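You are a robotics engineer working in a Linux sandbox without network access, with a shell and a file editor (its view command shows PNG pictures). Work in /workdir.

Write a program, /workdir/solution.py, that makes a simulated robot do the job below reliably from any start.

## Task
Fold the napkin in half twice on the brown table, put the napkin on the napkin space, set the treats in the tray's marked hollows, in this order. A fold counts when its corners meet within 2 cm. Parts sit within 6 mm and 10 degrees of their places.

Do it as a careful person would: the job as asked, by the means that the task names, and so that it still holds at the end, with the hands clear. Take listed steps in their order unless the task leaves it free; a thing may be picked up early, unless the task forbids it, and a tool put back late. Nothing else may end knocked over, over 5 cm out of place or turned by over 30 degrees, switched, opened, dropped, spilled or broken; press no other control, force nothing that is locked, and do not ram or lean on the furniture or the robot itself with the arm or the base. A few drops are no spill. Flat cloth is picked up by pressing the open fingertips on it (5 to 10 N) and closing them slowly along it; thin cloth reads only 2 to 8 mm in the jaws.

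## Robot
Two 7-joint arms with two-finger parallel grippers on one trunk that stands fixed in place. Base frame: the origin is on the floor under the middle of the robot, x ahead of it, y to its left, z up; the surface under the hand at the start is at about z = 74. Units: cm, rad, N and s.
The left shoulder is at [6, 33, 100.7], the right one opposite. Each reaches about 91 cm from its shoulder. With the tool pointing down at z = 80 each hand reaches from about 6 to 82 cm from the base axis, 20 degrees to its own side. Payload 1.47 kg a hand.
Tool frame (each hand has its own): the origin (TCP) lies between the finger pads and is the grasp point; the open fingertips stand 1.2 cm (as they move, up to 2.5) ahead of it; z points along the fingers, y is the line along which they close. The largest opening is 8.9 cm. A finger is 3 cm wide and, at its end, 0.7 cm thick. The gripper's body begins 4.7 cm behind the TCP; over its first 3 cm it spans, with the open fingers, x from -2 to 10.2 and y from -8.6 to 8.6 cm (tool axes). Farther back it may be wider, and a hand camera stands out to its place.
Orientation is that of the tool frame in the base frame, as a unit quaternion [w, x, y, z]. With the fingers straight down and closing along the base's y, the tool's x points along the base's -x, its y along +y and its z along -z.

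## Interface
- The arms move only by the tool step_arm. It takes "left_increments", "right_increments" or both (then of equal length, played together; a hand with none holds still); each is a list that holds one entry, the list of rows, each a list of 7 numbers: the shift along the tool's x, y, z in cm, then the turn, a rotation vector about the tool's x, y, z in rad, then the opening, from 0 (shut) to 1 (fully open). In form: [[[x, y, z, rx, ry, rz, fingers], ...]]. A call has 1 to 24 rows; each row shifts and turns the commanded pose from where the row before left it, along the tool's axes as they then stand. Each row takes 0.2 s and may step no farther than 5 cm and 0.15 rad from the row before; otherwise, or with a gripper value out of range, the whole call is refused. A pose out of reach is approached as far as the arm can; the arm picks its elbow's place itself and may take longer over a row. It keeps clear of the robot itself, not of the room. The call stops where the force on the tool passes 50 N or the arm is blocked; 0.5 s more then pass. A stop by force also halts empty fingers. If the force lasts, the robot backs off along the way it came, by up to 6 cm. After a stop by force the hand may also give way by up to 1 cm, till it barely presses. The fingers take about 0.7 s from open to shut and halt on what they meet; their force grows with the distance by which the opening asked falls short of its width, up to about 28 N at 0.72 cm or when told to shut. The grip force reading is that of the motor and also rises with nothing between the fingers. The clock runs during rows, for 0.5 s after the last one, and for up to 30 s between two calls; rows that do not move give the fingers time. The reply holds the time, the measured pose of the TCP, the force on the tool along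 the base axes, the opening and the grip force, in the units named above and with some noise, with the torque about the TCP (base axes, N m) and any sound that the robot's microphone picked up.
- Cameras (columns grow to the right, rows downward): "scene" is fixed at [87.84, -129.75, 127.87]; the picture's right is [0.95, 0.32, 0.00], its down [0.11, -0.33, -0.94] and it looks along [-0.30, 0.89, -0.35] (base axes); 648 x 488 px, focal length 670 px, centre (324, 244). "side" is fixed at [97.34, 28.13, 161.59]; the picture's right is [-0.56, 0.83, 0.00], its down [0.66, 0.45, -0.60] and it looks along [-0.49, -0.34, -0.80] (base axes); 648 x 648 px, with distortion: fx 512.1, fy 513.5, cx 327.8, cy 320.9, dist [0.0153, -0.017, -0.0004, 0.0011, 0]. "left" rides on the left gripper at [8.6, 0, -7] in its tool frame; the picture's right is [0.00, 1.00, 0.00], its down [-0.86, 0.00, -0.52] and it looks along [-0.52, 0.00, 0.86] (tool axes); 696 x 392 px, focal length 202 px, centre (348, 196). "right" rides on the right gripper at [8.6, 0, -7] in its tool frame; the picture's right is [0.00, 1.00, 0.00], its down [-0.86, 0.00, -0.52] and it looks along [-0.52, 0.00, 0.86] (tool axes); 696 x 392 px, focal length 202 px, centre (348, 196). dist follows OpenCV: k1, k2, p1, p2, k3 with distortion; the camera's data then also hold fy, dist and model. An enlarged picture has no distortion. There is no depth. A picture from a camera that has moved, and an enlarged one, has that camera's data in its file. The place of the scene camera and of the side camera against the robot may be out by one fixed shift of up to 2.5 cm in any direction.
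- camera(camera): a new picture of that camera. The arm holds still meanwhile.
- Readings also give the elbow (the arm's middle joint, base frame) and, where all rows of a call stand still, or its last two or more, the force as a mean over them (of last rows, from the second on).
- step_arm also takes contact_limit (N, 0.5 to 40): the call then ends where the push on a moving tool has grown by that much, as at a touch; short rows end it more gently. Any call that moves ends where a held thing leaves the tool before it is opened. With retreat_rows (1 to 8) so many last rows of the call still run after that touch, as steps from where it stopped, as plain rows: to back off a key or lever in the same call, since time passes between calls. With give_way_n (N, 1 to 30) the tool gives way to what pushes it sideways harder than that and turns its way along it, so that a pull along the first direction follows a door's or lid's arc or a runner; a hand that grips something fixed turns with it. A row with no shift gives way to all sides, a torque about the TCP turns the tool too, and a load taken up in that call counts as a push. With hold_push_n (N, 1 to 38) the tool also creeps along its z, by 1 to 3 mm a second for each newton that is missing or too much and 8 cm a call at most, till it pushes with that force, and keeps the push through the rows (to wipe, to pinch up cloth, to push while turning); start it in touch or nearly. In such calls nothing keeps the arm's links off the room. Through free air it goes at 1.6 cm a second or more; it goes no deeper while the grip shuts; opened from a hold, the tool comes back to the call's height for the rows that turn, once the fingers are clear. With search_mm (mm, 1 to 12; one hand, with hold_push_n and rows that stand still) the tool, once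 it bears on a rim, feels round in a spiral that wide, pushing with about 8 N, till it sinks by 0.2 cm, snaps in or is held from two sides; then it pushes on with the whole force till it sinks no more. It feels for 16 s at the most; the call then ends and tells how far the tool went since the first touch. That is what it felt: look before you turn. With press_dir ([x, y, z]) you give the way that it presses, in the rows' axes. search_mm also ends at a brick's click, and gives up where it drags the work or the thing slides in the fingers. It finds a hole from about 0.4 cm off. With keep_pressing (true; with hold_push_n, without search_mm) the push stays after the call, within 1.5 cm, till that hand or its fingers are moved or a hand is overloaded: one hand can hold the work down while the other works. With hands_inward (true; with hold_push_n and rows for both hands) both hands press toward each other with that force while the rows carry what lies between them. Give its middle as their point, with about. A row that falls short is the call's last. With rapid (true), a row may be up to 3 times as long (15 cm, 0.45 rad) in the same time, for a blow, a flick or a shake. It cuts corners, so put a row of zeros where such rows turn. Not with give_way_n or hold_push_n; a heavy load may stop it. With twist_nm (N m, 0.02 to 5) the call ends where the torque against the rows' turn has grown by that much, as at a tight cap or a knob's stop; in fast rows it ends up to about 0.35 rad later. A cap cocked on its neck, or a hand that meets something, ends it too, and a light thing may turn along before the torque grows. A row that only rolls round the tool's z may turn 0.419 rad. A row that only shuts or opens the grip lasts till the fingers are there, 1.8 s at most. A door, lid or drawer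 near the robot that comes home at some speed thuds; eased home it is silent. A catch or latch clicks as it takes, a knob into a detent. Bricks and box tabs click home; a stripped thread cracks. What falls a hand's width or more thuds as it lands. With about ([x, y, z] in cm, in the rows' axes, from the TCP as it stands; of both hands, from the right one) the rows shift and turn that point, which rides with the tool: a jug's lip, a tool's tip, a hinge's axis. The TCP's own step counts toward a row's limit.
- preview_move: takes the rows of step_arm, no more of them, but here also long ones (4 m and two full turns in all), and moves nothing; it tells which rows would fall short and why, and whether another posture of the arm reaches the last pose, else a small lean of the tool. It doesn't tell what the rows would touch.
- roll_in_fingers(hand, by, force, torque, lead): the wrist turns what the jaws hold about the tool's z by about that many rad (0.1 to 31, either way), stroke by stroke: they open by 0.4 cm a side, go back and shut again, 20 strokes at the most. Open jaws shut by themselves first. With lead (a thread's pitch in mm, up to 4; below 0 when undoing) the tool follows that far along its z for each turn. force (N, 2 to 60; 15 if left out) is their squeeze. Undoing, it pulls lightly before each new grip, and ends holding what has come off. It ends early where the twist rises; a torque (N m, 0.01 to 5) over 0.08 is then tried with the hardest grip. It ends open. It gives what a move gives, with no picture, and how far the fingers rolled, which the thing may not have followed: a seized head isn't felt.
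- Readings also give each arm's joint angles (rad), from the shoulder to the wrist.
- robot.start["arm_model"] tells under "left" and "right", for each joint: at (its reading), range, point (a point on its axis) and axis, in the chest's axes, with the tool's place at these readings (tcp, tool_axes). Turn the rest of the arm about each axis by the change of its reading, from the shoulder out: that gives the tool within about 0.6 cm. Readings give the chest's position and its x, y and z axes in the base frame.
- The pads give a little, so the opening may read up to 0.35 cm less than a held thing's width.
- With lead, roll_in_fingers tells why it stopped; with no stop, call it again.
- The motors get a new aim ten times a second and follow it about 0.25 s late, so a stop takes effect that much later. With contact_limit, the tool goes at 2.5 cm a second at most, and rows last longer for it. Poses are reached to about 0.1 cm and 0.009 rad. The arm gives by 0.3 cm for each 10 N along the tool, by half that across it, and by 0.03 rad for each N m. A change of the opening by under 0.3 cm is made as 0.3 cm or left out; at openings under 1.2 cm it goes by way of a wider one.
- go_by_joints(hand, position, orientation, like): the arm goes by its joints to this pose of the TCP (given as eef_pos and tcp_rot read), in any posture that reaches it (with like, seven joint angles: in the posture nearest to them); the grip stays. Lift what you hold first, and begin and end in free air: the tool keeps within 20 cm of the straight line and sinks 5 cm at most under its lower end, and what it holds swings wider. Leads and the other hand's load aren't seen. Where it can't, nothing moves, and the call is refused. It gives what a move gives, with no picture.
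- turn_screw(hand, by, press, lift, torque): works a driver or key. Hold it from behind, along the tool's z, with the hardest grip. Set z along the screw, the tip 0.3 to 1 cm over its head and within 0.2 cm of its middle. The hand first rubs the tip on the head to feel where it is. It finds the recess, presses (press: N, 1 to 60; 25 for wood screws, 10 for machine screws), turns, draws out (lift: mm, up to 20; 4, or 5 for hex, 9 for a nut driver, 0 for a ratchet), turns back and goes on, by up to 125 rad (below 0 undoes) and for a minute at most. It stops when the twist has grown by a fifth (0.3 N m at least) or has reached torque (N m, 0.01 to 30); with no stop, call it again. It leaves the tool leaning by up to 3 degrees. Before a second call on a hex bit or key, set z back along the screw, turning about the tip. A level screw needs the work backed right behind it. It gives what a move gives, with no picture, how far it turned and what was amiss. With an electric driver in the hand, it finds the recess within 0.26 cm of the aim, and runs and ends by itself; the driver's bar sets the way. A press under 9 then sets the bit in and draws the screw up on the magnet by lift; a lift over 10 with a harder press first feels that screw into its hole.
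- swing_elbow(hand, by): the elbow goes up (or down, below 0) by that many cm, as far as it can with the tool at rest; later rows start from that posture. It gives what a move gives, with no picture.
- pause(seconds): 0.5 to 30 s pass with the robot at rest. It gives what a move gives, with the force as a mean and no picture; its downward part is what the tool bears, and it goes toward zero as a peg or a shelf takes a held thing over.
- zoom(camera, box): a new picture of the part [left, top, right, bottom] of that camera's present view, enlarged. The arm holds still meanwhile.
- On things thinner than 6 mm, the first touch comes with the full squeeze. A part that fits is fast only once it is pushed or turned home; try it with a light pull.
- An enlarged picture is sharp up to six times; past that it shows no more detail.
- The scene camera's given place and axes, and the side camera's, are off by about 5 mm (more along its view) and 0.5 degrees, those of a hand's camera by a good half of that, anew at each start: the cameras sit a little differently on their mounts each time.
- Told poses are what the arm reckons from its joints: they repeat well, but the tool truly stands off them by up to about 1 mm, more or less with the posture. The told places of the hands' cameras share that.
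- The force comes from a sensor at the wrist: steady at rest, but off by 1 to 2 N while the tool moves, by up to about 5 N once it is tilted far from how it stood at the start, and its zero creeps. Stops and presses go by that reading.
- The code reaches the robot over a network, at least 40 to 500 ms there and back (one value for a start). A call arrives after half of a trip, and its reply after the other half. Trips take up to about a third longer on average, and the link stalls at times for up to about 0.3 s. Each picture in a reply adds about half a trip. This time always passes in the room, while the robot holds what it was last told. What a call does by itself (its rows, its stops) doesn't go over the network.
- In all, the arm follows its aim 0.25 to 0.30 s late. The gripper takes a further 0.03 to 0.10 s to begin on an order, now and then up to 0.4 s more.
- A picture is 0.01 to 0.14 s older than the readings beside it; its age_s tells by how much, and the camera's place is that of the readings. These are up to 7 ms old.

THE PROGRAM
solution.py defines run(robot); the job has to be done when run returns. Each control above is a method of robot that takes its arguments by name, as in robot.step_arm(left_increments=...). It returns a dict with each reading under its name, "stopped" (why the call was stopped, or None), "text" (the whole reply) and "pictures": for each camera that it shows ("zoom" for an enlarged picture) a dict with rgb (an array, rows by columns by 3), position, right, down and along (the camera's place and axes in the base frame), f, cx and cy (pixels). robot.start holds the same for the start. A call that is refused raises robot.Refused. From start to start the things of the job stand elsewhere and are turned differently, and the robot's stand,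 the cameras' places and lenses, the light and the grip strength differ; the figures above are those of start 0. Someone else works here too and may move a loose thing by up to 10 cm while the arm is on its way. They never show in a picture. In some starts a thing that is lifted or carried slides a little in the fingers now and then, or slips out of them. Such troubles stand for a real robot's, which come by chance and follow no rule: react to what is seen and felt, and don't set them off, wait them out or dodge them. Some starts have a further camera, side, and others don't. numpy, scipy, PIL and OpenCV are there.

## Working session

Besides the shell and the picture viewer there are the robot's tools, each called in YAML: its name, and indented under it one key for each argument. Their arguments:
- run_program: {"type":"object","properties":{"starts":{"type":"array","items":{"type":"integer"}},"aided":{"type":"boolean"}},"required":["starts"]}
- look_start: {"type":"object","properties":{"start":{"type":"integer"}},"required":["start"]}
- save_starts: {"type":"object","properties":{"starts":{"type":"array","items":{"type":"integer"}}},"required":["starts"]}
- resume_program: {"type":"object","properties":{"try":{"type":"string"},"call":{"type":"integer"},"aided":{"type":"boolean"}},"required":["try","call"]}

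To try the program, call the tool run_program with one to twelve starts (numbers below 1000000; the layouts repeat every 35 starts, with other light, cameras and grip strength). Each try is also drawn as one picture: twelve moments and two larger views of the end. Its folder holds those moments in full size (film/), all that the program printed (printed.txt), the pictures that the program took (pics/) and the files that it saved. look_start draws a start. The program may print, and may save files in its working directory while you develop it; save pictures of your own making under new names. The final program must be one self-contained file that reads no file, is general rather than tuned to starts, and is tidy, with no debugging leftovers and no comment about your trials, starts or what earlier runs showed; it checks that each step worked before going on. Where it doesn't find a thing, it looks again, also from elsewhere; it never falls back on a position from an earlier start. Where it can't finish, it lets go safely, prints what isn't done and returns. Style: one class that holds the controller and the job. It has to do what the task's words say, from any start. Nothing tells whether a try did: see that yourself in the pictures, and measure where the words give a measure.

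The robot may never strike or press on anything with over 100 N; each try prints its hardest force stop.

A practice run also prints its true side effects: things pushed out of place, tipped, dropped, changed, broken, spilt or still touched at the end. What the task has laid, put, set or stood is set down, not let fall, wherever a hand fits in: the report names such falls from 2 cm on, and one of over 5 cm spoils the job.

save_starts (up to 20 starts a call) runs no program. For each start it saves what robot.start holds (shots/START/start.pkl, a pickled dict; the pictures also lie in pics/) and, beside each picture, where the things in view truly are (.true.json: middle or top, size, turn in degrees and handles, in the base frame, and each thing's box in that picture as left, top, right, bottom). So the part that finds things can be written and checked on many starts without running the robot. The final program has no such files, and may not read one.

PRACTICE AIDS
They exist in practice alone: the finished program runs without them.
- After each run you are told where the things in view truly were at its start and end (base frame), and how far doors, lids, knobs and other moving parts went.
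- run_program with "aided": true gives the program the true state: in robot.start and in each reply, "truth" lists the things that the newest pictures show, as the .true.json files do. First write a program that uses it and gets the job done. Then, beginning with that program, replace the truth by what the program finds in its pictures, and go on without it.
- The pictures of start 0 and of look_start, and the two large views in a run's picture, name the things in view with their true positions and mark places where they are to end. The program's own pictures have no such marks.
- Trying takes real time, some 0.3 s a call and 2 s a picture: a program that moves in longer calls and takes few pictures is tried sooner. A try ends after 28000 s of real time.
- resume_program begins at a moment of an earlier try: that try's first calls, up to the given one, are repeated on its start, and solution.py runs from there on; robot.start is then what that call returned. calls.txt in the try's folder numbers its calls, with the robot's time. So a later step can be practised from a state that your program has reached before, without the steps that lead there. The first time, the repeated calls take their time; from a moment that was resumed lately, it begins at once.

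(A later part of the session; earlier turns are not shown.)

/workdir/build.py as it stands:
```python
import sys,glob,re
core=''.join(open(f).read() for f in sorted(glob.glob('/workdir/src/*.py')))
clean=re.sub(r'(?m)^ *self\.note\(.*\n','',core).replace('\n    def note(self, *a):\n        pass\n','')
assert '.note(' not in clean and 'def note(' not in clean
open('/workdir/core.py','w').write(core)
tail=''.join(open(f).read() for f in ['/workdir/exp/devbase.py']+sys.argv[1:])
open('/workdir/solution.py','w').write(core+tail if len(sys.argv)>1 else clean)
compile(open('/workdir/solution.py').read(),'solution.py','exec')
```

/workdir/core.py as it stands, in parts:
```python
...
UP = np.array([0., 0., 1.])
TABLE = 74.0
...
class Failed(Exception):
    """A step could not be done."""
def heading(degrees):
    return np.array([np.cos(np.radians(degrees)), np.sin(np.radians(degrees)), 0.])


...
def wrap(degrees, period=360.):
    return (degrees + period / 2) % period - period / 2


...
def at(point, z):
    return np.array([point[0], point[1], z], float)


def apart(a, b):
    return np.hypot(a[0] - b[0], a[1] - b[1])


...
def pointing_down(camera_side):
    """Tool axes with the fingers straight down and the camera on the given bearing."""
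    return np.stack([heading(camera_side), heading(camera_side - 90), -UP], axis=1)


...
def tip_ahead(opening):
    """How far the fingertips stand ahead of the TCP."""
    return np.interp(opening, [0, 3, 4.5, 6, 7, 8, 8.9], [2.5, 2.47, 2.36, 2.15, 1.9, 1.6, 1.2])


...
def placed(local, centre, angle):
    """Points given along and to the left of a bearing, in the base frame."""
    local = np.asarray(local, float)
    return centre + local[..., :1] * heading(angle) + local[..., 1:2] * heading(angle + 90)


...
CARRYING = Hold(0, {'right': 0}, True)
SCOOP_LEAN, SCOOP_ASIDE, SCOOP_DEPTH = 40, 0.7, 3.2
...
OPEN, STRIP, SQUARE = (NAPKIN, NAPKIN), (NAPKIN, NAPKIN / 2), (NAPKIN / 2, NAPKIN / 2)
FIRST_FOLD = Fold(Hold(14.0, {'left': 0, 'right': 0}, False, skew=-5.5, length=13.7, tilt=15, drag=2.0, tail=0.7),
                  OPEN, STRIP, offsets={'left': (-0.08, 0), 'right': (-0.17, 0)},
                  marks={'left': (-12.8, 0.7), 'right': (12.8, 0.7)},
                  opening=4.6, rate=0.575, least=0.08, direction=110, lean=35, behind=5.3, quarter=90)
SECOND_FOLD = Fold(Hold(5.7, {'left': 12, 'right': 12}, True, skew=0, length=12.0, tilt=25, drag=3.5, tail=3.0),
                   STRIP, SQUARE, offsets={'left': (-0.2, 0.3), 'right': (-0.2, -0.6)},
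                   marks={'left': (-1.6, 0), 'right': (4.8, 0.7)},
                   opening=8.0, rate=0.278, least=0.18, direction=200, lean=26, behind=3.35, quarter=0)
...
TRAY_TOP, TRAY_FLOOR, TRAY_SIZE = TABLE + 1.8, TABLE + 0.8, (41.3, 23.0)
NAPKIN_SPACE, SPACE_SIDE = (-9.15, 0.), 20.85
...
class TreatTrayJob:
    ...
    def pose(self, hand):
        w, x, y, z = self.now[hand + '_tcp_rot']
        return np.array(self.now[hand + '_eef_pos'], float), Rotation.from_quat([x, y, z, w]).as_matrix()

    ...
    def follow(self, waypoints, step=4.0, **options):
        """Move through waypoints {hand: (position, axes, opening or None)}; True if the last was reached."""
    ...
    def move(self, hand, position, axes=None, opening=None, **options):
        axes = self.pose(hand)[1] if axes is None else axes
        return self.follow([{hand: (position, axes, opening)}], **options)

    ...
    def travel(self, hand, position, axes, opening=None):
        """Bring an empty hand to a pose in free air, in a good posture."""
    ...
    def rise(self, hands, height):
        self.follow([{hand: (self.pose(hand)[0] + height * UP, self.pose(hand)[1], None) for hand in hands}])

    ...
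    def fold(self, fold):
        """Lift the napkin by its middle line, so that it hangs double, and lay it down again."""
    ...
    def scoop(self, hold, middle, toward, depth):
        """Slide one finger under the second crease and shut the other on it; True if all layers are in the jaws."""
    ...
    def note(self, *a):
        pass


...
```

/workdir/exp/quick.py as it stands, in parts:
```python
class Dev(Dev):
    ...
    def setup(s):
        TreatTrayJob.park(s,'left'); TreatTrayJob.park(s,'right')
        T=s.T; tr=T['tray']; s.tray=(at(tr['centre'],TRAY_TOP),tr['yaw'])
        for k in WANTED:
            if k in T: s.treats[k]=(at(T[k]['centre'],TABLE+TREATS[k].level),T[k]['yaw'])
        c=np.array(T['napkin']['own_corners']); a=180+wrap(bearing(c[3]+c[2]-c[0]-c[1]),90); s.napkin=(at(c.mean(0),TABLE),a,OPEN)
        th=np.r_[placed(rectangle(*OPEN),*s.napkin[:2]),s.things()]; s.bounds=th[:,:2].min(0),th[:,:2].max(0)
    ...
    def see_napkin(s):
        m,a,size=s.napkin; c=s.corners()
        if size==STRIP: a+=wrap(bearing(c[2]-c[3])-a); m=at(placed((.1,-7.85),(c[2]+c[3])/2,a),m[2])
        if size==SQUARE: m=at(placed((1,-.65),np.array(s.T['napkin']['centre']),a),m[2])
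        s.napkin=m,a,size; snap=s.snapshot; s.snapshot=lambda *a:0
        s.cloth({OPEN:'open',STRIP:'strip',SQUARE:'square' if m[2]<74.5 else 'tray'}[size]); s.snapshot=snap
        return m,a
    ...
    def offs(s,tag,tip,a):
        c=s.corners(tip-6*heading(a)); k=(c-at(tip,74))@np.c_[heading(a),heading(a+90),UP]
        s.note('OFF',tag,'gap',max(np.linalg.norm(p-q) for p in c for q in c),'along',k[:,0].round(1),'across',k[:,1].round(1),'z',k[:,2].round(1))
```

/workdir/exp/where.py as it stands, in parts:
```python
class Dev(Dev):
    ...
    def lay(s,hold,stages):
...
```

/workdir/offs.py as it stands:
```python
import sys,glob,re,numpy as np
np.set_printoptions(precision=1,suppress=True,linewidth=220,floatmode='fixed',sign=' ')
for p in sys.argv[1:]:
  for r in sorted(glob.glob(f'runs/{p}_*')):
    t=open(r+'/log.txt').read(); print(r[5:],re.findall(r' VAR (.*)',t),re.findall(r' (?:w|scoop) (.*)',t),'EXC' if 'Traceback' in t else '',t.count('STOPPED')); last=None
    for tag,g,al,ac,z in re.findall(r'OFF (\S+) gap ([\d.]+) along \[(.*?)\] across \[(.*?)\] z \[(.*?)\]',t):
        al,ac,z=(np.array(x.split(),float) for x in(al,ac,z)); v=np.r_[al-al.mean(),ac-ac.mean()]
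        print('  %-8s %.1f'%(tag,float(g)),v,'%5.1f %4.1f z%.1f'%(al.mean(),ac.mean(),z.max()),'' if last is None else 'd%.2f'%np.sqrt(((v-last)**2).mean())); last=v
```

run_program:
  starts: [2240,2244,2247,2249,2253,2257,2275,2279,2282,2284,2288,2292]
  aided: true

```text
start 2240: the program ran to its end; ended at 162 s after 73 calls; force stops 0; side effects: none; picture: runs/063_start2240/film.png
truly, at the start (base frame, cm): napkin middle [50.6, 17.4, 74.2], its own corners [[34.8, 33.2, 74.0], [34.2, 2.1, 74.0], [66.2, 1.1, 74.1], [66.8, 33.1, 74.0]], 100% lying open; brown table top [66.0, -5.0, 74.0], turned -90.0 degrees; napkin space top [47.1, -22.0, 74.8], turned -94.0 degrees; wooden treat tray middle [46.5, -31.1, 74.9], turned -94.0 degrees; small milk bottle middle [65.7, -58.3, 79.2], turned 145.0 degrees; mince pie middle [78.3, -30.0, 75.4], turned -69.0 degrees; small orange middle [68.8, -30.3, 76.2], turned 134.0 degrees; small apple middle [78.0, -13.7, 76.4], turned -91.0 degrees; carrot middle [64.8, -11.9, 75.1], turned 25.0 degrees
truly, at the end (base frame, cm): napkin middle [49.0, 8.7, 74.6], its own corners [[57.9, 4.3, 74.2], [56.6, 3.6, 75.2], [57.8, 5.3, 74.2], [58.0, 4.6, 74.6]], 21% lying open; brown table top [66.0, -5.0, 74.0], turned -90.0 degrees; napkin space top [47.1, -22.0, 74.8], turned -94.0 degrees; wooden treat tray middle [46.5, -31.1, 74.9], turned -94.0 degrees; small milk bottle middle [65.7, -58.3, 79.2], turned 145.0 degrees; mince pie middle [78.3, -30.0, 75.4], turned -69.0 degrees; small orange middle [68.8, -30.3, 76.2], turned 134.0 degrees; small apple middle [78.0, -13.7, 76.4], turned -91.0 degrees; carrot middle [64.8, -11.9, 75.1], turned 25.0 degrees

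start 2244: the program ran to its end; ended at 170 s after 73 calls; force stops 0; side effects: none; picture: runs/063_start2244/film.png
truly, at the start (base frame, cm): napkin middle [47.6, 19.6, 74.2], its own corners [[37.4, 39.5, 74.0], [27.4, 10.0, 74.0], [57.5, -0.6, 74.1], [67.8, 29.7, 74.0]], 100% lying open; brown table top [61.0, -5.0, 74.0], turned -90.0 degrees; napkin space top [41.6, -18.1, 74.8], turned -90.0 degrees; wooden treat tray middle [41.6, -27.2, 74.9], turned -90.0 degrees; small milk bottle middle [67.2, -25.6, 79.2], turned 177.0 degrees; mince pie middle [73.5, -44.6, 75.4], turned 123.0 degrees; small orange middle [60.3, -48.5, 76.2], turned 57.0 degrees; small apple middle [58.7, -37.7, 76.4], turned -168.0 degrees; carrot middle [69.2, -11.1, 75.1], turned 17.0 degrees
truly, at the end (base frame, cm): napkin middle [49.6, 9.1, 74.6], its own corners [[59.3, 5.0, 74.0], [58.4, 5.9, 74.0], [58.0, 6.8, 74.0], [58.6, 4.3, 74.2]], 22% lying open; brown table top [61.0, -5.0, 74.0], turned -90.0 degrees; napkin space top [41.6, -18.1, 74.8], turned -90.0 degrees; wooden treat tray middle [41.6, -27.2, 74.9], turned -90.0 degrees; small milk bottle middle [67.2, -25.6, 79.2], turned 177.0 degrees; mince pie middle [73.5, -44.6, 75.4], turned 123.0 degrees; small orange middle [60.3, -48.5, 76.2], turned 57.0 degrees; small apple middle [58.7, -37.7, 76.4], turned -168.0 degrees; carrot middle [69.2, -11.1, 75.1], turned 17.0 degrees

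start 2247: the program ran to its end; ended at 163 s after 73 calls; force stops 0; side effects: none; picture: runs/063_start2247/film.png
truly, at the start (base frame, cm): napkin middle [56.4, 20.9, 74.2], its own corners [[35.8, 29.6, 74.0], [47.0, 0.6, 74.0], [77.0, 11.8, 74.1], [65.4, 41.6, 74.0]], 100% lying open; brown table top [66.0, -5.0, 74.0], turned -90.0 degrees; napkin space top [44.4, -21.4, 74.8], turned -87.0 degrees; wooden treat tray middle [44.8, -30.5, 74.9], turned -87.0 degrees; small milk bottle middle [65.6, -55.0, 79.2], turned 137.0 degrees; mince pie middle [64.4, -28.0, 75.4], turned -146.0 degrees; small orange middle [66.1, -45.3, 76.2], turned 88.0 degrees; small apple middle [81.1, -13.1, 76.4], turned 45.0 degrees; carrot middle [69.7, -16.3, 75.1], turned -17.0 degrees
truly, at the end (base frame, cm): napkin middle [48.7, 8.6, 74.8], its own corners [[57.8, 5.3, 74.0], [56.7, 4.5, 74.2], [57.1, 5.7, 74.0], [57.9, 4.9, 75.3]], 20% lying open; brown table top [66.0, -5.0, 74.0], turned -90.0 degrees; napkin space top [44.4, -21.4, 74.8], turned -87.0 degrees; wooden treat tray middle [44.8, -30.5, 74.9], turned -87.0 degrees; small milk bottle middle [65.6, -55.0, 79.2], turned 137.0 degrees; mince pie middle [64.4, -28.0, 75.4], turned -146.0 degrees; small orange middle [66.1, -45.3, 76.2], turned 88.0 degrees; small apple middle [81.1, -13.1, 76.4], turned 45.0 degrees; carrot middle [69.7, -16.3, 75.1], turned -17.0 degrees

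start 2249: the program ran to its end; ended at 155 s after 85 calls; force stops 0; side effects: none; picture: runs/063_start2249/film.png
truly, at the start (base frame, cm): napkin middle [44.9, 19.4, 74.2], its own corners [[28.6, 34.8, 74.0], [29.0, 3.7, 74.0], [60.9, 3.6, 74.1], [60.6, 35.6, 74.0]], 100% lying open; brown table top [61.0, -5.0, 74.0], turned -90.0 degrees; napkin space top [40.6, -24.9, 74.8], turned -90.0 degrees; wooden treat tray middle [40.7, -34.0, 74.9], turned -90.0 degrees; small milk bottle middle [58.3, -16.3, 79.2], turned -78.0 degrees; mince pie middle [67.8, -21.0, 75.4], turned -178.0 degrees; small orange middle [61.1, -39.9, 76.2], turned 114.0 degrees; small apple middle [58.9, -31.1, 76.4], turned -89.0 degrees; carrot middle [68.6, -6.7, 75.1], turned 22.0 degrees
truly, at the end (base frame, cm): napkin middle [48.5, 9.0, 74.5], its own corners [[58.2, 4.6, 74.0], [57.3, 5.7, 74.0], [57.3, 6.0, 74.0], [58.0, 4.1, 74.0]], 22% lying open; brown table top [61.0, -5.0, 74.0], turned -90.0 degrees; napkin space top [40.6, -24.9, 74.8], turned -90.0 degrees; wooden treat tray middle [40.7, -34.0, 74.9], turned -90.0 degrees; small milk bottle middle [58.3, -16.3, 79.2], turned -78.0 degrees; mince pie middle [67.8, -21.0, 75.4], turned -178.0 degrees; small orange middle [61.1, -39.9, 76.2], turned 114.0 degrees; small apple middle [58.9, -31.1, 76.4], turned -89.0 degrees; carrot middle [68.6, -6.7, 75.1], turned 22.0 degrees

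start 2253: the program ran to its end; ended at 168 s after 85 calls; force stops 0; side effects: none; picture: runs/063_start2253/film.png
truly, at the start (base frame, cm): napkin middle [45.9, 22.8, 74.2], its own corners [[30.1, 38.6, 74.0], [29.5, 7.5, 74.0], [61.5, 6.5, 74.1], [62.1, 38.5, 74.0]], 100% lying open; brown table top [61.0, 0.0, 74.0], turned -90.0 degrees; napkin space top [40.8, -21.6, 74.8], turned -90.0 degrees; wooden treat tray middle [40.9, -30.7, 74.9], turned -90.0 degrees; small milk bottle middle [57.3, -31.9, 79.2], turned -167.0 degrees; mince pie middle [74.8, -19.9, 75.4], turned 97.0 degrees; small orange middle [61.0, -40.3, 76.2], turned 40.0 degrees; small apple middle [59.8, -19.2, 76.4], turned -102.0 degrees; carrot middle [59.8, -5.9, 75.1], turned -30.0 degrees
truly, at the end (base frame, cm): napkin middle [49.4, 8.7, 74.6], its own corners [[58.8, 4.0, 74.1], [57.8, 4.4, 74.3], [58.0, 5.8, 74.3], [58.4, 4.1, 74.6]], 21% lying open; brown table top [61.0, 0.0, 74.0], turned -90.0 degrees; napkin space top [40.8, -21.6, 74.8], turned -90.0 degrees; wooden treat tray middle [40.9, -30.7, 74.9], turned -90.0 degrees; small milk bottle middle [57.3, -31.9, 79.2], turned -167.0 degrees; mince pie middle [74.8, -19.9, 75.4], turned 97.0 degrees; small orange middle [61.0, -40.3, 76.2], turned 40.0 degrees; small apple middle [59.8, -19.2, 76.4], turned -102.0 degrees; carrot middle [59.8, -5.9, 75.1], turned -30.0 degrees

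start 2257: the program ran to its end; ended at 174 s after 86 calls; force stops 0; side effects: none; picture: runs/063_start2257/film.png
truly, at the start (base frame, cm): napkin middle [51.4, 19.6, 74.2], its own corners [[35.4, 35.3, 74.0], [35.2, 4.2, 74.0], [67.2, 3.5, 74.1], [67.4, 35.5, 74.0]], 100% lying open; brown table top [61.0, -5.0, 74.0], turned -90.0 degrees; napkin space top [44.2, -21.9, 74.8], turned -89.0 degrees; wooden treat tray middle [44.4, -31.1, 74.9], turned -89.0 degrees; small milk bottle middle [69.4, -26.7, 79.2], turned -13.0 degrees; mince pie middle [74.9, -14.7, 75.4], turned 24.0 degrees; small orange middle [72.7, -51.7, 76.2], turned -154.0 degrees; small apple middle [76.5, -5.8, 76.4], turned 55.0 degrees; carrot middle [62.2, -12.5, 75.1], turned 17.0 degrees
truly, at the end (base frame, cm): napkin middle [49.5, 9.3, 74.4], its own corners [[58.8, 4.8, 74.1], [58.8, 4.8, 74.1], [58.9, 4.8, 74.0], [58.6, 5.1, 74.5]], 22% lying open; brown table top [61.0, -5.0, 74.0], turned -90.0 degrees; napkin space top [44.2, -21.9, 74.8], turned -89.0 degrees; wooden treat tray middle [44.4, -31.1, 74.9], turned -89.0 degrees; small milk bottle middle [69.4, -26.7, 79.2], turned -13.0 degrees; mince pie middle [74.9, -14.7, 75.4], turned 24.0 degrees; small orange middle [72.7, -51.7, 76.2], turned -154.0 degrees; small apple middle [76.5, -5.8, 76.4], turned 55.0 degrees; carrot middle [62.2, -12.5, 75.1], turned 17.0 degrees

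start 2275: the program ran to its end; ended at 167 s after 61 calls; force stops 0; side effects: none; picture: runs/063_start2275/film.png
truly, at the start (base frame, cm): napkin middle [50.6, 17.4, 74.2], its own corners [[34.8, 33.2, 74.0], [34.2, 2.1, 74.0], [66.2, 1.1, 74.1], [66.8, 33.1, 74.0]], 100% lying open; brown table top [66.0, -5.0, 74.0], turned -90.0 degrees; napkin space top [47.1, -22.0, 74.8], turned -94.0 degrees; wooden treat tray middle [46.5, -31.1, 74.9], turned -94.0 degrees; small milk bottle middle [65.7, -58.3, 79.2], turned 145.0 degrees; mince pie middle [78.3, -30.0, 75.4], turned -69.0 degrees; small orange middle [68.8, -30.3, 76.2], turned 134.0 degrees; small apple middle [78.0, -13.7, 76.4], turned -91.0 degrees; carrot middle [64.8, -11.9, 75.1], turned 25.0 degrees
truly, at the end (base frame, cm): napkin middle [55.2, 11.4, 74.5], its own corners [[64.1, 7.2, 74.9], [64.1, 6.6, 74.8], [63.9, 6.0, 74.0], [63.7, 6.2, 74.7]], 21% lying open; brown table top [66.0, -5.0, 74.0], turned -90.0 degrees; napkin space top [47.1, -22.0, 74.8], turned -94.0 degrees; wooden treat tray middle [46.5, -31.1, 74.9], turned -94.0 degrees; small milk bottle middle [65.7, -58.3, 79.2], turned 145.0 degrees; mince pie middle [78.3, -30.0, 75.4], turned -69.0 degrees; small orange middle [68.8, -30.3, 76.2], turned 134.0 degrees; small apple middle [78.0, -13.7, 76.4], turned -91.0 degrees; carrot middle [64.8, -11.9, 75.1], turned 25.0 degrees; blue greeting card middle [92.0, 7.0, 79.3], turned -81.0 degrees; green greeting card middle [92.0, 23.0, 79.3], turned -96.0 degrees

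start 2279: the program ran to its end; ended at 126 s after 61 calls; force stops 0; side effects: none; picture: runs/063_start2279/film.png
truly, at the start (base frame, cm): napkin middle [47.6, 19.6, 74.2], its own corners [[37.3, 39.5, 74.0], [27.4, 10.0, 74.0], [57.5, -0.6, 74.1], [67.8, 29.7, 74.0]], 100% lying open; brown table top [61.0, -5.0, 74.0], turned -90.0 degrees; napkin space top [41.6, -18.1, 74.8], turned -90.0 degrees; wooden treat tray middle [41.6, -27.2, 74.9], turned -90.0 degrees; small milk bottle middle [67.2, -25.6, 79.2], turned 177.0 degrees; mince pie middle [73.5, -44.5, 75.4], turned 123.0 degrees; small orange middle [60.3, -48.5, 76.2], turned 57.0 degrees; small apple middle [58.7, -37.7, 76.4], turned -168.0 degrees; carrot middle [69.2, -11.0, 75.1], turned 17.0 degrees
truly, at the end (base frame, cm): napkin middle [55.5, 11.9, 74.6], its own corners [[65.0, 6.7, 74.2], [64.5, 8.1, 74.4], [63.9, 7.5, 74.0], [64.6, 7.2, 74.4]], 22% lying open; brown table top [61.0, -5.0, 74.0], turned -90.0 degrees; napkin space top [41.6, -18.1, 74.8], turned -90.0 degrees; wooden treat tray middle [41.6, -27.2, 74.9], turned -90.0 degrees; small milk bottle middle [67.2, -25.6, 79.2], turned 177.0 degrees; mince pie middle [73.5, -44.5, 75.4], turned 123.0 degrees; small orange middle [60.3, -48.5, 76.2], turned 57.0 degrees; small apple middle [58.7, -37.7, 76.4], turned -168.0 degrees; carrot middle [69.2, -11.0, 75.1], turned 17.0 degrees; blue greeting card middle [87.0, 7.0, 79.3], turned -81.0 degrees; green greeting card middle [87.0, 23.0, 79.3], turned -96.0 degrees

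start 2282: the program ran to its end; ended at 155 s after 60 calls; force stops 0; side effects: none; picture: runs/063_start2282/film.png
truly, at the start (base frame, cm): napkin middle [56.4, 20.9, 74.2], its own corners [[35.8, 29.6, 74.0], [47.0, 0.6, 74.0], [77.0, 11.8, 74.1], [65.4, 41.6, 74.0]], 100% lying open; brown table top [66.0, -5.0, 74.0], turned -90.0 degrees; napkin space top [44.4, -21.4, 74.8], turned -87.0 degrees; wooden treat tray middle [44.8, -30.5, 74.9], turned -87.0 degrees; small milk bottle middle [65.6, -55.0, 79.2], turned 137.0 degrees; mince pie middle [64.4, -28.0, 75.4], turned -146.0 degrees; small orange middle [66.2, -45.2, 76.2], turned 88.0 degrees; small apple middle [81.1, -13.1, 76.4], turned 45.0 degrees; carrot middle [69.7, -16.3, 75.1], turned -17.0 degrees
truly, at the end (base frame, cm): napkin middle [55.8, 12.1, 74.5], its own corners [[65.4, 7.8, 74.0], [65.4, 9.0, 74.0], [64.5, 7.4, 74.0], [65.0, 7.6, 74.2]], 21% lying open; brown table top [66.0, -5.0, 74.0], turned -90.0 degrees; napkin space top [44.4, -21.4, 74.8], turned -87.0 degrees; wooden treat tray middle [44.8, -30.5, 74.9], turned -87.0 degrees; small milk bottle middle [65.6, -55.0, 79.2], turned 137.0 degrees; mince pie middle [64.4, -28.0, 75.4], turned -146.0 degrees; small orange middle [66.2, -45.2, 76.2], turned 88.0 degrees; small apple middle [81.1, -13.1, 76.4], turned 45.0 degrees; carrot middle [69.7, -16.3, 75.1], turned -17.0 degrees; blue greeting card middle [92.0, 7.0, 79.3], turned -81.0 degrees; green greeting card middle [92.0, 23.0, 79.3], turned -96.0 degrees

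start 2284: the program ran to its end; ended at 140 s after 61 calls; force stops 0; side effects: none; picture: runs/063_start2284/film.png
truly, at the start (base frame, cm): napkin middle [44.9, 19.4, 74.2], its own corners [[28.7, 34.8, 74.0], [29.0, 3.7, 74.0], [60.9, 3.6, 74.1], [60.6, 35.5, 74.0]], 100% lying open; brown table top [61.0, -5.0, 74.0], turned -90.0 degrees; napkin space top [40.6, -24.9, 74.8], turned -90.0 degrees; wooden treat tray middle [40.6, -34.0, 74.9], turned -90.0 degrees; small milk bottle middle [58.3, -16.3, 79.2], turned -78.0 degrees; mince pie middle [67.8, -21.0, 75.4], turned -178.0 degrees; small orange middle [61.1, -39.9, 76.2], turned 114.0 degrees; small apple middle [58.9, -31.1, 76.4], turned -89.0 degrees; carrot middle [68.6, -6.7, 75.1], turned 22.0 degrees
truly, at the end (base frame, cm): napkin middle [55.4, 11.5, 74.5], its own corners [[64.5, 6.9, 74.0], [64.4, 7.1, 74.0], [64.2, 6.8, 74.0], [63.8, 6.3, 74.2]], 22% lying open; brown table top [61.0, -5.0, 74.0], turned -90.0 degrees; napkin space top [40.6, -24.9, 74.8], turned -90.0 degrees; wooden treat tray middle [40.6, -34.0, 74.9], turned -90.0 degrees; small milk bottle middle [58.3, -16.3, 79.2], turned -78.0 degrees; mince pie middle [67.8, -21.0, 75.4], turned -178.0 degrees; small orange middle [61.1, -39.9, 76.2], turned 114.0 degrees; small apple middle [58.9, -31.1, 76.4], turned -89.0 degrees; carrot middle [68.6, -6.7, 75.1], turned 22.0 degrees; blue greeting card middle [87.0, 7.0, 79.3], turned -81.0 degrees; green greeting card middle [87.0, 23.0, 79.3], turned -96.0 degrees

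start 2288: the program ran to its end; ended at 151 s after 61 calls; force stops 0; side effects: none; picture: runs/063_start2288/film.png
truly, at the start (base frame, cm): napkin middle [45.9, 22.8, 74.2], its own corners [[30.1, 38.6, 74.0], [29.5, 7.5, 74.0], [61.5, 6.5, 74.1], [62.1, 38.5, 74.0]], 100% lying open; brown table top [61.0, 0.0, 74.0], turned -90.0 degrees; napkin space top [40.8, -21.6, 74.8], turned -90.0 degrees; wooden treat tray middle [40.9, -30.7, 74.9], turned -90.0 degrees; small milk bottle middle [57.3, -31.9, 79.2], turned -167.0 degrees; mince pie middle [74.8, -19.9, 75.4], turned 97.0 degrees; small orange middle [61.0, -40.3, 76.2], turned 40.0 degrees; small apple middle [59.8, -19.2, 76.4], turned -102.0 degrees; carrot middle [59.8, -5.9, 75.1], turned -30.0 degrees
truly, at the end (base frame, cm): napkin middle [55.6, 12.1, 74.4], its own corners [[64.5, 7.6, 74.1], [64.3, 6.9, 74.1], [64.5, 7.0, 74.0], [64.6, 7.6, 75.0]], 21% lying open; brown table top [61.0, 0.0, 74.0], turned -90.0 degrees; napkin space top [40.8, -21.6, 74.8], turned -90.0 degrees; wooden treat tray middle [40.9, -30.7, 74.9], turned -90.0 degrees; small milk bottle middle [57.3, -31.9, 79.2], turned -167.0 degrees; mince pie middle [74.8, -19.9, 75.4], turned 97.0 degrees; small orange middle [61.0, -40.3, 76.2], turned 40.0 degrees; small apple middle [59.8, -19.2, 76.4], turned -102.0 degrees; carrot middle [59.8, -5.9, 75.1], turned -30.0 degrees; blue greeting card middle [87.0, 12.0, 79.3], turned -81.0 degrees; green greeting card middle [87.0, 28.0, 79.3], turned -96.0 degrees

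start 2292: the program ran to its end; ended at 162 s after 61 calls; force stops 0; side effects: none; picture: runs/063_start2292/film.png
truly, at the start (base frame, cm): napkin middle [51.4, 19.6, 74.2], its own corners [[35.4, 35.3, 74.0], [35.2, 4.2, 74.0], [67.2, 3.5, 74.1], [67.4, 35.5, 74.0]], 100% lying open; brown table top [61.0, -5.0, 74.0], turned -90.0 degrees; napkin space top [44.2, -21.9, 74.8], turned -89.0 degrees; wooden treat tray middle [44.4, -31.1, 74.9], turned -89.0 degrees; small milk bottle middle [69.4, -26.7, 79.2], turned -13.0 degrees; mince pie middle [74.9, -14.7, 75.4], turned 24.0 degrees; small orange middle [72.7, -51.7, 76.2], turned -154.0 degrees; small apple middle [76.5, -5.7, 76.4], turned 55.0 degrees; carrot middle [62.2, -12.4, 75.1], turned 17.0 degrees; white greeting card middle [87.0, -51.0, 79.3], turned -106.0 degrees; blue greeting card middle [87.0, 7.0, 79.3], turned -81.0 degrees; green greeting card middle [87.0, 23.0, 79.3], turned -96.0 degrees
truly, at the end (base frame, cm): napkin middle [55.1, 11.5, 74.7], its own corners [[64.1, 6.7, 74.1], [63.6, 6.3, 74.0], [63.9, 6.9, 74.1], [63.7, 6.7, 74.5]], 21% lying open; brown table top [61.0, -5.0, 74.0], turned -90.0 degrees; napkin space top [44.2, -21.9, 74.8], turned -89.0 degrees; wooden treat tray middle [44.4, -31.1, 74.9], turned -89.0 degrees; small milk bottle middle [69.4, -26.7, 79.2], turned -13.0 degrees; mince pie middle [74.9, -14.7, 75.4], turned 24.0 degrees; small orange middle [72.7, -51.7, 76.2], turned -154.0 degrees; small apple middle [76.5, -5.7, 76.4], turned 55.0 degrees; carrot middle [62.2, -12.4, 75.1], turned 17.0 degrees; blue greeting card middle [87.0, 7.0, 79.3], turned -81.0 degrees; green greeting card middle [87.0,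 23.0, 79.3], turned -96.0 degrees
```

```bash
cd /workdir && python offs.py 063
```

```text
063_start2240 ['one'] ['0.25', '0.20']  0
  free     1.0 [-0.4  0.4  0.0 -0.1 -0.3  0.4  0.2 -0.3] -13.1  7.1 z0.1 
  scooped  1.0 [-0.3  0.5 -0.1 -0.2 -0.2  0.3  0.2 -0.2] -12.5  7.2 z0.2 d0.08
  dragged  1.2 [-0.3  0.7 -0.2 -0.2 -0.2  0.5 -0.0 -0.2] -12.5  7.5 z0.2 d0.12
  relaid   3.4 [-0.8  2.3 -0.8 -0.8  0.1  0.0 -0.1 -0.1] -11.7  7.2 z1.9 d0.70
  relaid   3.4 [-0.6  2.3 -0.6 -1.1  0.1 -0.1  0.1 -0.2] -11.7  7.3 z1.3 d0.15
  relaid   3.0 [-0.5  1.9 -0.7 -0.9  0.1 -0.0  0.1 -0.1] -11.4  7.1 z1.3 d0.17
  free     3.0 [-0.5  2.0 -0.7 -0.7  0.0 -0.0  0.0 -0.0] -12.1  7.0 z1.3 d0.07
  scooped  3.0 [-0.6  2.0 -0.7 -0.7  0.1  0.0 -0.1 -0.1] -11.6  7.0 z1.3 d0.07
  dragged  2.7 [-0.3  1.7 -0.9 -0.7  0.1  0.0 -0.2 -0.1] -11.6  7.2 z1.4 d0.16
  relaid   2.4 [-0.4  1.4 -0.5 -0.6  0.2  0.5 -0.6 -0.0] -11.6  6.9 z1.2 d0.29
063_start2244 ['one'] ['0.31', '0.25']  0
  free     0.8 [-0.3  0.4  0.0 -0.1 -0.0  0.3 -0.1 -0.1] -13.2  7.1 z0.1 
  scooped  0.8 [-0.5  0.3 -0.2  0.2 -0.1  0.2 -0.2 -0.1] -13.4  7.2 z0.2 d0.15
  dragged  0.9 [-0.3  0.3 -0.2  0.2  0.0  0.2 -0.4  0.1] -13.2  7.5 z0.2 d0.12
  relaid   1.7 [-0.5  0.2  0.0  0.3  0.3 -0.4 -0.7  0.8] -13.1  7.0 z0.8 d0.38
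  relaid   2.1 [-0.5  0.2 -0.0  0.4  0.5 -0.2 -1.0  0.8] -13.1  7.0 z0.8 d0.15
  relaid   2.2 [-0.5  0.2  0.1  0.4  0.5 -0.4 -1.2  1.0] -13.1  7.0 z0.6 d0.10
  free     2.1 [-0.6  0.2  0.1  0.4  0.6 -0.3 -1.1  0.9] -13.1  6.7 z0.6 d0.08
  scooped  2.4 [-0.4  0.1 -0.3  0.6  0.5 -0.4 -1.2  1.1] -12.2  6.6 z0.4 d0.21
  dragged  2.6 [-0.4  0.1 -0.4  0.6  0.5 -0.4 -1.3  1.1] -12.4  6.2 z0.3 d0.04
  relaid   2.7 [-0.5  0.0  0.1  0.3  0.7 -0.4 -1.4  1.2] -11.9  6.2 z0.6 d0.23
063_start2247 ['one'] ['0.21', '0.21']  0
  free     1.3 [-0.4  0.6  0.2 -0.2 -0.3  0.3  0.5 -0.3] -13.2  7.1 z0.7 
  scooped  1.2 [-0.4  0.6  0.1 -0.3 -0.2  0.2  0.4 -0.3] -12.4  7.5 z0.5 d0.06
  dragged  1.4 [-0.4  0.7  0.1 -0.3 -0.2  0.3  0.2 -0.4] -12.4  7.4 z0.6 d0.07
  relaid   1.4 [-0.3  0.8  0.1 -0.5 -0.1  0.1  0.0  0.0] -12.2  7.4 z0.5 d0.20
  relaid   1.3 [-0.6  0.7  0.5 -0.6  0.1  0.1 -0.2  0.0] -11.9  7.1 z0.0 d0.21
  relaid   2.8 [-0.4  1.4 -0.1 -1.0  0.0  0.4 -0.5  0.1] -11.5  6.7 z2.6 d0.39
  free     2.0 [-0.3  0.8  0.0 -0.6 -0.1  0.3 -0.4  0.3] -12.5  6.4 z1.6 d0.28
  scooped  2.0 [-0.5  0.9  0.1 -0.6 -0.0  0.1 -0.4  0.2] -12.1  6.5 z1.4 d0.10
  dragged  1.8 [-0.4  1.0 -0.0 -0.4  0.2  0.2 -0.7  0.4] -12.4  6.3 z1.1 d0.18
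  relaid   2.0 [-0.6  0.9  0.1 -0.6  0.1  0.3 -0.6  0.3] -12.1  6.2 z1.4 d0.11
063_start2249 ['one'] ['0.24', '0.24']  1
  free     1.9 [-0.2 -0.2  0.1  0.1  0.8 -0.6 -1.0  0.9] -13.0  7.1 z0.0 
  scooped  1.9 [-0.2  0.0  0.1  0.1  0.8 -0.7 -1.1  0.9] -12.1  6.9 z0.1 d0.07
  dragged  2.2 [-0.1  0.0 -0.1  0.1  1.0 -0.8 -1.2  1.0] -12.0  6.8 z0.0 d0.12
  relaid   2.0 [-0.2  0.1  0.1  0.1  0.9 -0.9 -1.0  1.0] -12.0  6.8 z0.0 d0.12
  relaid   3.3 [ 0.6 -0.7  0.1 -0.1  0.8 -0.7 -1.6  1.4]  -6.8  7.6 z3.1 d0.48
  relaid   2.2 [-0.2  0.0  0.0  0.1  0.9 -1.0 -1.1  1.1] -12.1  6.4 z0.1 d0.45
  free     2.3 [-0.1 -0.0 -0.0  0.2  1.0 -1.0 -1.1  1.2] -13.1  6.8 z0.0 d0.05
  scooped  2.2 [-0.1  0.0 -0.2  0.3  1.0 -1.0 -1.0  1.1] -12.3  6.8 z0.0 d0.09
  dragged  2.2 [-0.1  0.1 -0.1  0.2  0.9 -1.0 -1.1  1.1] -12.3  6.7 z0.0 d0.07
  relaid   2.0 [-0.3  0.3  0.1 -0.0  0.6 -0.7 -1.0  1.0] -12.1  7.0 z0.1 d0.21
063_start2253 ['one'] ['0.29', '0.23']  0
  free     0.6 [-0.3  0.2  0.2 -0.2  0.1  0.3 -0.2 -0.1] -13.1  6.9 z0.1 
  scooped  0.6 [-0.2  0.2  0.2 -0.2  0.1  0.2 -0.3 -0.1] -12.8  6.8 z0.1 d0.05
  dragged  0.9 [-0.3  0.4 -0.0 -0.1  0.3  0.3 -0.5 -0.0] -12.8  6.6 z0.1 d0.13
  relaid   1.8 [-0.4  0.6 -0.1 -0.2  0.6  0.1 -1.1  0.2] -12.5  6.7 z0.8 d0.27
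  relaid   1.6 [ 0.5  0.1 -0.1 -0.7  0.0  0.0 -0.8  0.7]  -6.9  6.3 z1.7 d0.50
  relaid   1.6 [-0.3  0.5 -0.0 -0.1  0.7  0.0 -0.9  0.2] -12.7  6.4 z0.8 d0.49
  free     1.8 [-0.4  0.5 -0.1 -0.1  0.7 -0.0 -1.0  0.4] -13.0  6.6 z0.7 d0.08
  scooped  1.8 [-0.4  0.6 -0.1 -0.0  0.6  0.1 -1.1  0.4] -12.3  6.9 z0.8 d0.07
  dragged  1.6 [-0.4  0.6 -0.1  0.1  0.6 -0.0 -1.0  0.5] -12.4  6.8 z0.5 d0.07
  relaid   1.9 [-0.4  0.5 -0.1 -0.1  0.7  0.1 -1.2  0.4] -12.0  7.0 z0.6 d0.11
063_start2257 ['one'] ['0.36', '0.24']  0
  free     1.2 [-0.1 -0.3  0.4  0.0 -0.1 -0.1  0.6 -0.3] -13.1  7.2 z0.6 
  scooped  0.8 [-0.1 -0.3  0.2  0.1 -0.0 -0.1  0.5 -0.3] -13.2  7.4 z0.2 d0.09
  dragged  0.9 [-0.1 -0.2  0.2  0.0 -0.1 -0.1  0.5 -0.4] -12.9  7.7 z0.2 d0.05
  relaid   0.7 [-0.1  0.1  0.1 -0.2  0.0  0.1  0.2 -0.4] -12.7  7.6 z0.1 d0.21
  relaid   1.4 [ 0.0  0.0  0.6 -0.7  0.1  0.0 -0.3  0.1]  -6.6  7.7 z1.2 d0.36
  relaid   0.8 [-0.0 -0.1 -0.0  0.1  0.2 -0.0  0.0 -0.2] -12.9  7.2 z0.8 d0.39
  free     0.5 [-0.1 -0.1  0.1  0.0  0.2 -0.0  0.1 -0.2] -13.0  7.2 z0.4 d0.07
  scooped  0.6 [ 0.1 -0.2 -0.1  0.1  0.2 -0.1  0.1 -0.3] -11.7  7.5 z0.4 d0.12
  dragged  0.6 [ 0.2 -0.1 -0.2  0.2  0.2 -0.0  0.0 -0.2] -12.1  7.2 z0.3 d0.08
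  relaid   0.7 [-0.1  0.0 -0.1  0.1  0.1  0.1  0.1 -0.3] -11.9  7.3 z0.5 d0.15
063_start2275 ['two'] ['0.32 0.20', '2.41 2.41']  0
  laid     0.8 [-0.2 -0.1  0.3  0.0 -0.2 -0.1  0.0  0.2] -11.5  7.7 z0.8 
  opened   0.9 [-0.2  0.0  0.2  0.0 -0.2 -0.1  0.0  0.2] -11.5  7.7 z0.7 d0.05
  closed   1.2 [-0.4  0.1  0.4 -0.2 -0.4 -0.0  0.2  0.2] -11.6  7.6 z0.7 d0.15
  relaid   1.5 [-0.4  0.2  0.5 -0.2 -0.7  0.1  0.4  0.1] -15.1  7.2 z0.7 d0.15
  relaid   1.1 [-0.4  0.0  0.4  0.0 -0.3 -0.0  0.3  0.2] -16.1  8.1 z0.3 d0.19
  clear    1.6 [-0.4 -0.1  0.3  0.1 -0.6  0.0  0.5  0.1] -15.9  8.0 z0.9 d0.14
  back     1.5 [-0.5 -0.1  0.3  0.2 -0.6 -0.1  0.4  0.1] -15.9  8.1 z0.9 d0.05
  relaid   1.5 [-0.5 -0.2  0.2  0.3 -0.6 -0.1  0.4  0.2] -15.8  8.1 z0.9 d0.07
063_start2279 ['two'] ['0.24 0.21', '2.45 2.42']  0
  laid     1.9 [ 0.2 -0.4  0.2  0.0  1.1 -0.5 -0.9  0.3] -11.5  8.0 z0.1 
  opened   1.9 [ 0.2 -0.3  0.2 -0.1  1.1 -0.5 -0.9  0.4] -11.5  8.0 z0.1 d0.06
  closed   2.0 [ 0.1 -0.1  0.4 -0.2  1.0 -0.6 -0.9  0.3] -11.6  8.1 z0.1 d0.11
  relaid   1.8 [ 0.0 -0.1  0.3 -0.2  1.1 -0.7 -0.7  0.4] -15.0  7.7 z0.1 d0.08
  relaid   1.5 [-0.3 -0.2  0.7 -0.3  0.8 -0.6 -0.3  0.2] -16.2  8.0 z0.1 d0.27
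  clear    1.5 [-0.3 -0.3  0.6 -0.1  0.8 -0.7 -0.4  0.2] -16.0  8.0 z0.4 d0.09
  back     1.5 [-0.3 -0.3  0.6  0.0  0.8 -0.7 -0.4  0.2] -16.0  8.0 z0.4 d0.03
  relaid   1.5 [-0.2 -0.2  0.5 -0.1  0.8 -0.7 -0.4  0.2] -15.9  8.0 z0.4 d0.04
063_start2282 ['two'] ['0.28 0.20', '2.36 2.40']  0
  laid     1.0 [-0.1 -0.5  0.5  0.0  0.4 -0.5 -0.4  0.4] -11.8  7.9 z0.1 
  opened   1.0 [ 0.0 -0.5  0.5  0.0  0.5 -0.5 -0.4  0.3] -11.8  7.9 z0.1 d0.04
  closed   1.2 [-0.1 -0.5  0.7  0.1  0.4 -0.7 -0.2  0.3] -12.0  7.7 z0.1 d0.13
  relaid   1.9 [-0.2 -0.6  0.7  0.1  0.6 -1.2 -0.1  0.5] -15.2  7.6 z0.1 d0.21
  relaid   1.8 [-0.2 -0.7  0.8  0.1  0.3 -0.8  0.2  0.2] -17.1  7.8 z0.3 d0.22
  clear    1.8 [-0.2 -0.7  0.7  0.2  0.3 -0.9  0.3  0.3] -16.9  7.7 z0.2 d0.05
  back     1.8 [-0.2 -0.7  0.7  0.2  0.3 -0.9  0.3  0.3] -16.9  7.7 z0.2 d0.00
  relaid   1.8 [-0.2 -0.7  0.7  0.2  0.3 -0.9  0.3  0.3] -16.9  7.7 z0.2 d0.00
063_start2284 ['two'] ['0.29 0.20', '2.35 2.40']  0
  laid     0.4 [-0.1 -0.2  0.2 -0.1  0.0  0.1  0.0 -0.1] -11.4  7.9 z0.2 
  opened   0.3 [-0.1 -0.1  0.2  0.0  0.0  0.1  0.0 -0.1] -11.5  7.9 z0.2 d0.04
  closed   0.7 [-0.2  0.1  0.5 -0.2 -0.0  0.1  0.1 -0.1] -11.6  7.7 z0.1 d0.15
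  relaid   0.5 [-0.4  0.1  0.2 -0.1 -0.0  0.1 -0.1  0.1] -15.1  7.2 z0.1 d0.15
  relaid   0.8 [-0.4 -0.1  0.0  0.4 -0.1 -0.2 -0.1  0.2] -16.2  8.2 z0.1 d0.23
  clear    1.0 [-0.4 -0.2  0.0  0.5  0.0 -0.3 -0.1  0.3] -16.1  8.1 z0.2 d0.10
  back     1.0 [-0.4 -0.2  0.0  0.5  0.0 -0.3 -0.1  0.3] -16.1  8.1 z0.4 d0.00
  relaid   1.0 [-0.3 -0.3  0.0  0.6 -0.1 -0.3 -0.1  0.3] -16.1  8.1 z0.2 d0.05
063_start2288 ['two'] ['0.29 0.20', '2.37 2.41']  0
  laid     0.4 [ 0.1 -0.1  0.0 -0.1 -0.2  0.1  0.0 -0.1] -11.6  7.6 z0.2 
  opened   0.4 [ 0.1 -0.1  0.0 -0.1 -0.2  0.1  0.0 -0.1] -11.6  7.6 z0.2 d0.00
  closed   0.5 [ 0.0  0.1  0.0 -0.2 -0.1  0.2  0.1 -0.1] -11.5  7.7 z0.1 d0.09
  relaid   0.9 [-0.0  0.4 -0.0 -0.4 -0.1  0.3  0.0 -0.2] -14.9  7.2 z0.1 d0.14
  relaid   0.9 [-0.1  0.3  0.0 -0.3 -0.2  0.3  0.3 -0.3] -16.3  7.9 z0.3 d0.13
  clear    1.2 [-0.1  0.3  0.1 -0.2 -0.3  0.3  0.3 -0.3] -16.2  7.9 z1.0 d0.05
  back     1.2 [-0.1  0.3  0.1 -0.2 -0.3  0.3  0.3 -0.3] -16.2  7.9 z1.0 d0.00
  relaid   1.2 [-0.1  0.3  0.1 -0.2 -0.3  0.3  0.3 -0.3] -16.2  7.9 z1.0 d0.00
063_start2292 ['two'] ['0.24 0.24', '2.36 2.36']  0
  laid     0.5 [-0.3  0.1  0.1  0.1 -0.1  0.2 -0.1  0.1] -11.5  7.4 z0.2 
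  opened   0.4 [-0.3  0.1  0.1  0.0 -0.0  0.1 -0.2  0.0] -11.5  7.5 z0.1 d0.04
  closed   0.7 [-0.5  0.2  0.2 -0.1 -0.1  0.2 -0.0 -0.0] -11.6  7.4 z0.2 d0.11
  relaid   0.7 [-0.4  0.3  0.1  0.1  0.1  0.2 -0.2 -0.0] -15.0  7.1 z0.3 d0.13
  relaid   0.8 [-0.3  0.5 -0.1 -0.0  0.0  0.3 -0.3 -0.1] -15.8  8.0 z0.1 d0.13
  clear    0.7 [-0.2  0.4 -0.1 -0.0  0.0  0.3 -0.2 -0.1] -15.7  7.8 z0.5 d0.06
  back     0.7 [-0.2  0.4 -0.1 -0.0  0.1  0.3 -0.2 -0.1] -15.7  7.8 z0.5 d0.03
  relaid   0.7 [-0.3  0.3 -0.2  0.1  0.1  0.3 -0.2 -0.1] -15.6  7.8 z0.5 d0.06
```

```bash
cd /workdir
cat > exp/xy.py <<'E'
class Dev(Dev):
    mode='X'; push=4
    def lead(s,hold,steps): TreatTrayJob.lead(s,hold,steps)
    def park(s,h):
        if s.napkin[2]==SQUARE: TreatTrayJob.park(s,h)
    def lane(s):
        d=270+wrap(s.tray[1]-270,180); return at(s.tray[0]-(20.65+21)*heading(d),TABLE),d
    def plan_fold(s,fold,middle,toward):
        if fold.size==STRIP and s.mode=='Y':
            p,d=s.lane(); return p+fold.behind*heading(d),d,26
        return super().plan_fold(fold,middle,toward)
    def shuffle(s):
        m,a,_=s.napkin; p,d=s.lane(); z=(tip_ahead(8)+.5)*UP
        s.travel('right',m+z+5*UP,pointing_down(a),8); s.move('right',m+z,step=1.5)
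        s.follow([{'right':(m+z+k*(p-m),pointing_down(a+k*(d-a)),None)} for k in np.r_[0,0,0,0,np.linspace(0,1,20)]],step=1.2,hold_push_n=s.push)
        s.note('w',s.now['right_ft_force'],s.pose('right')[0]-p-z)
        s.rise(['right'],7); s.napkin=p,d,SQUARE; s.offs('slid',p+4.8*heading(d),d); s.see_napkin()
    def move_napkin(s):
        C=CARRYING; m,a,_=s.napkin; s.offs('free',m+4.8*heading(a),a)
        if s.mode=='X': s.shuffle()
        middle,a=s.napkin[:2]; middle=placed((0,SCOOP_ASIDE),middle,a); tip=placed((4.8,0),middle,a)
        if not s.scoop(C,middle,a,3.2): raise Failed('no scoop')
        d=s.lane()[1]; space=at(placed(NAPKIN_SPACE,*s.tray),TABLE); end=placed((4.8,SCOOP_ASIDE-.8),space,d); L=apart(tip,end)
        steps=[(end+(tip-end)*x/L+np.interp(x,(0,2,9,L-9,L-3),(2.3,2.6,3.5,3.5,1.5))*UP,d+(a-d)*x/L,np.interp(x,(5,13),(28,40))) for x in np.linspace(L-.3,0,16)]
        s.lay(C,[steps+[(end+2*UP,d,28)]])
        s.napkin=at(space,TRAY_FLOOR+.2),d,SQUARE; s.offs('tray',end,d); s.see_napkin()
        s.note('w',((np.array(s.T['napkin']['centre'])-space)@np.c_[heading(d),heading(d+90)]).round(1),s.T['napkin']['top_z'])
@guarded
def run(j):
    j.mode,j.push=[('X',2.5),('X',5),('Y',0)][j.start_no//35%3]; j.note('VAR',j.mode,j.push); j.setup()
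    j.fold(FIRST_FOLD); j.fold(SECOND_FOLD._replace(offsets={'left':(-.3,.3),'right':(-.3,-.6)})); j.move_napkin()
E
python build.py exp/quick.py exp/xy.py; python -c "
for k,ls in (66,[0,4,7]),(67,[9,13,17]),(68,[0,4,7,9,13,17]): print(k%3,[k*35+l for l in ls])"
```

```text
0 [2310, 2314, 2317]
1 [2354, 2358, 2362]
2 [2380, 2384, 2387, 2389, 2393, 2397]
```

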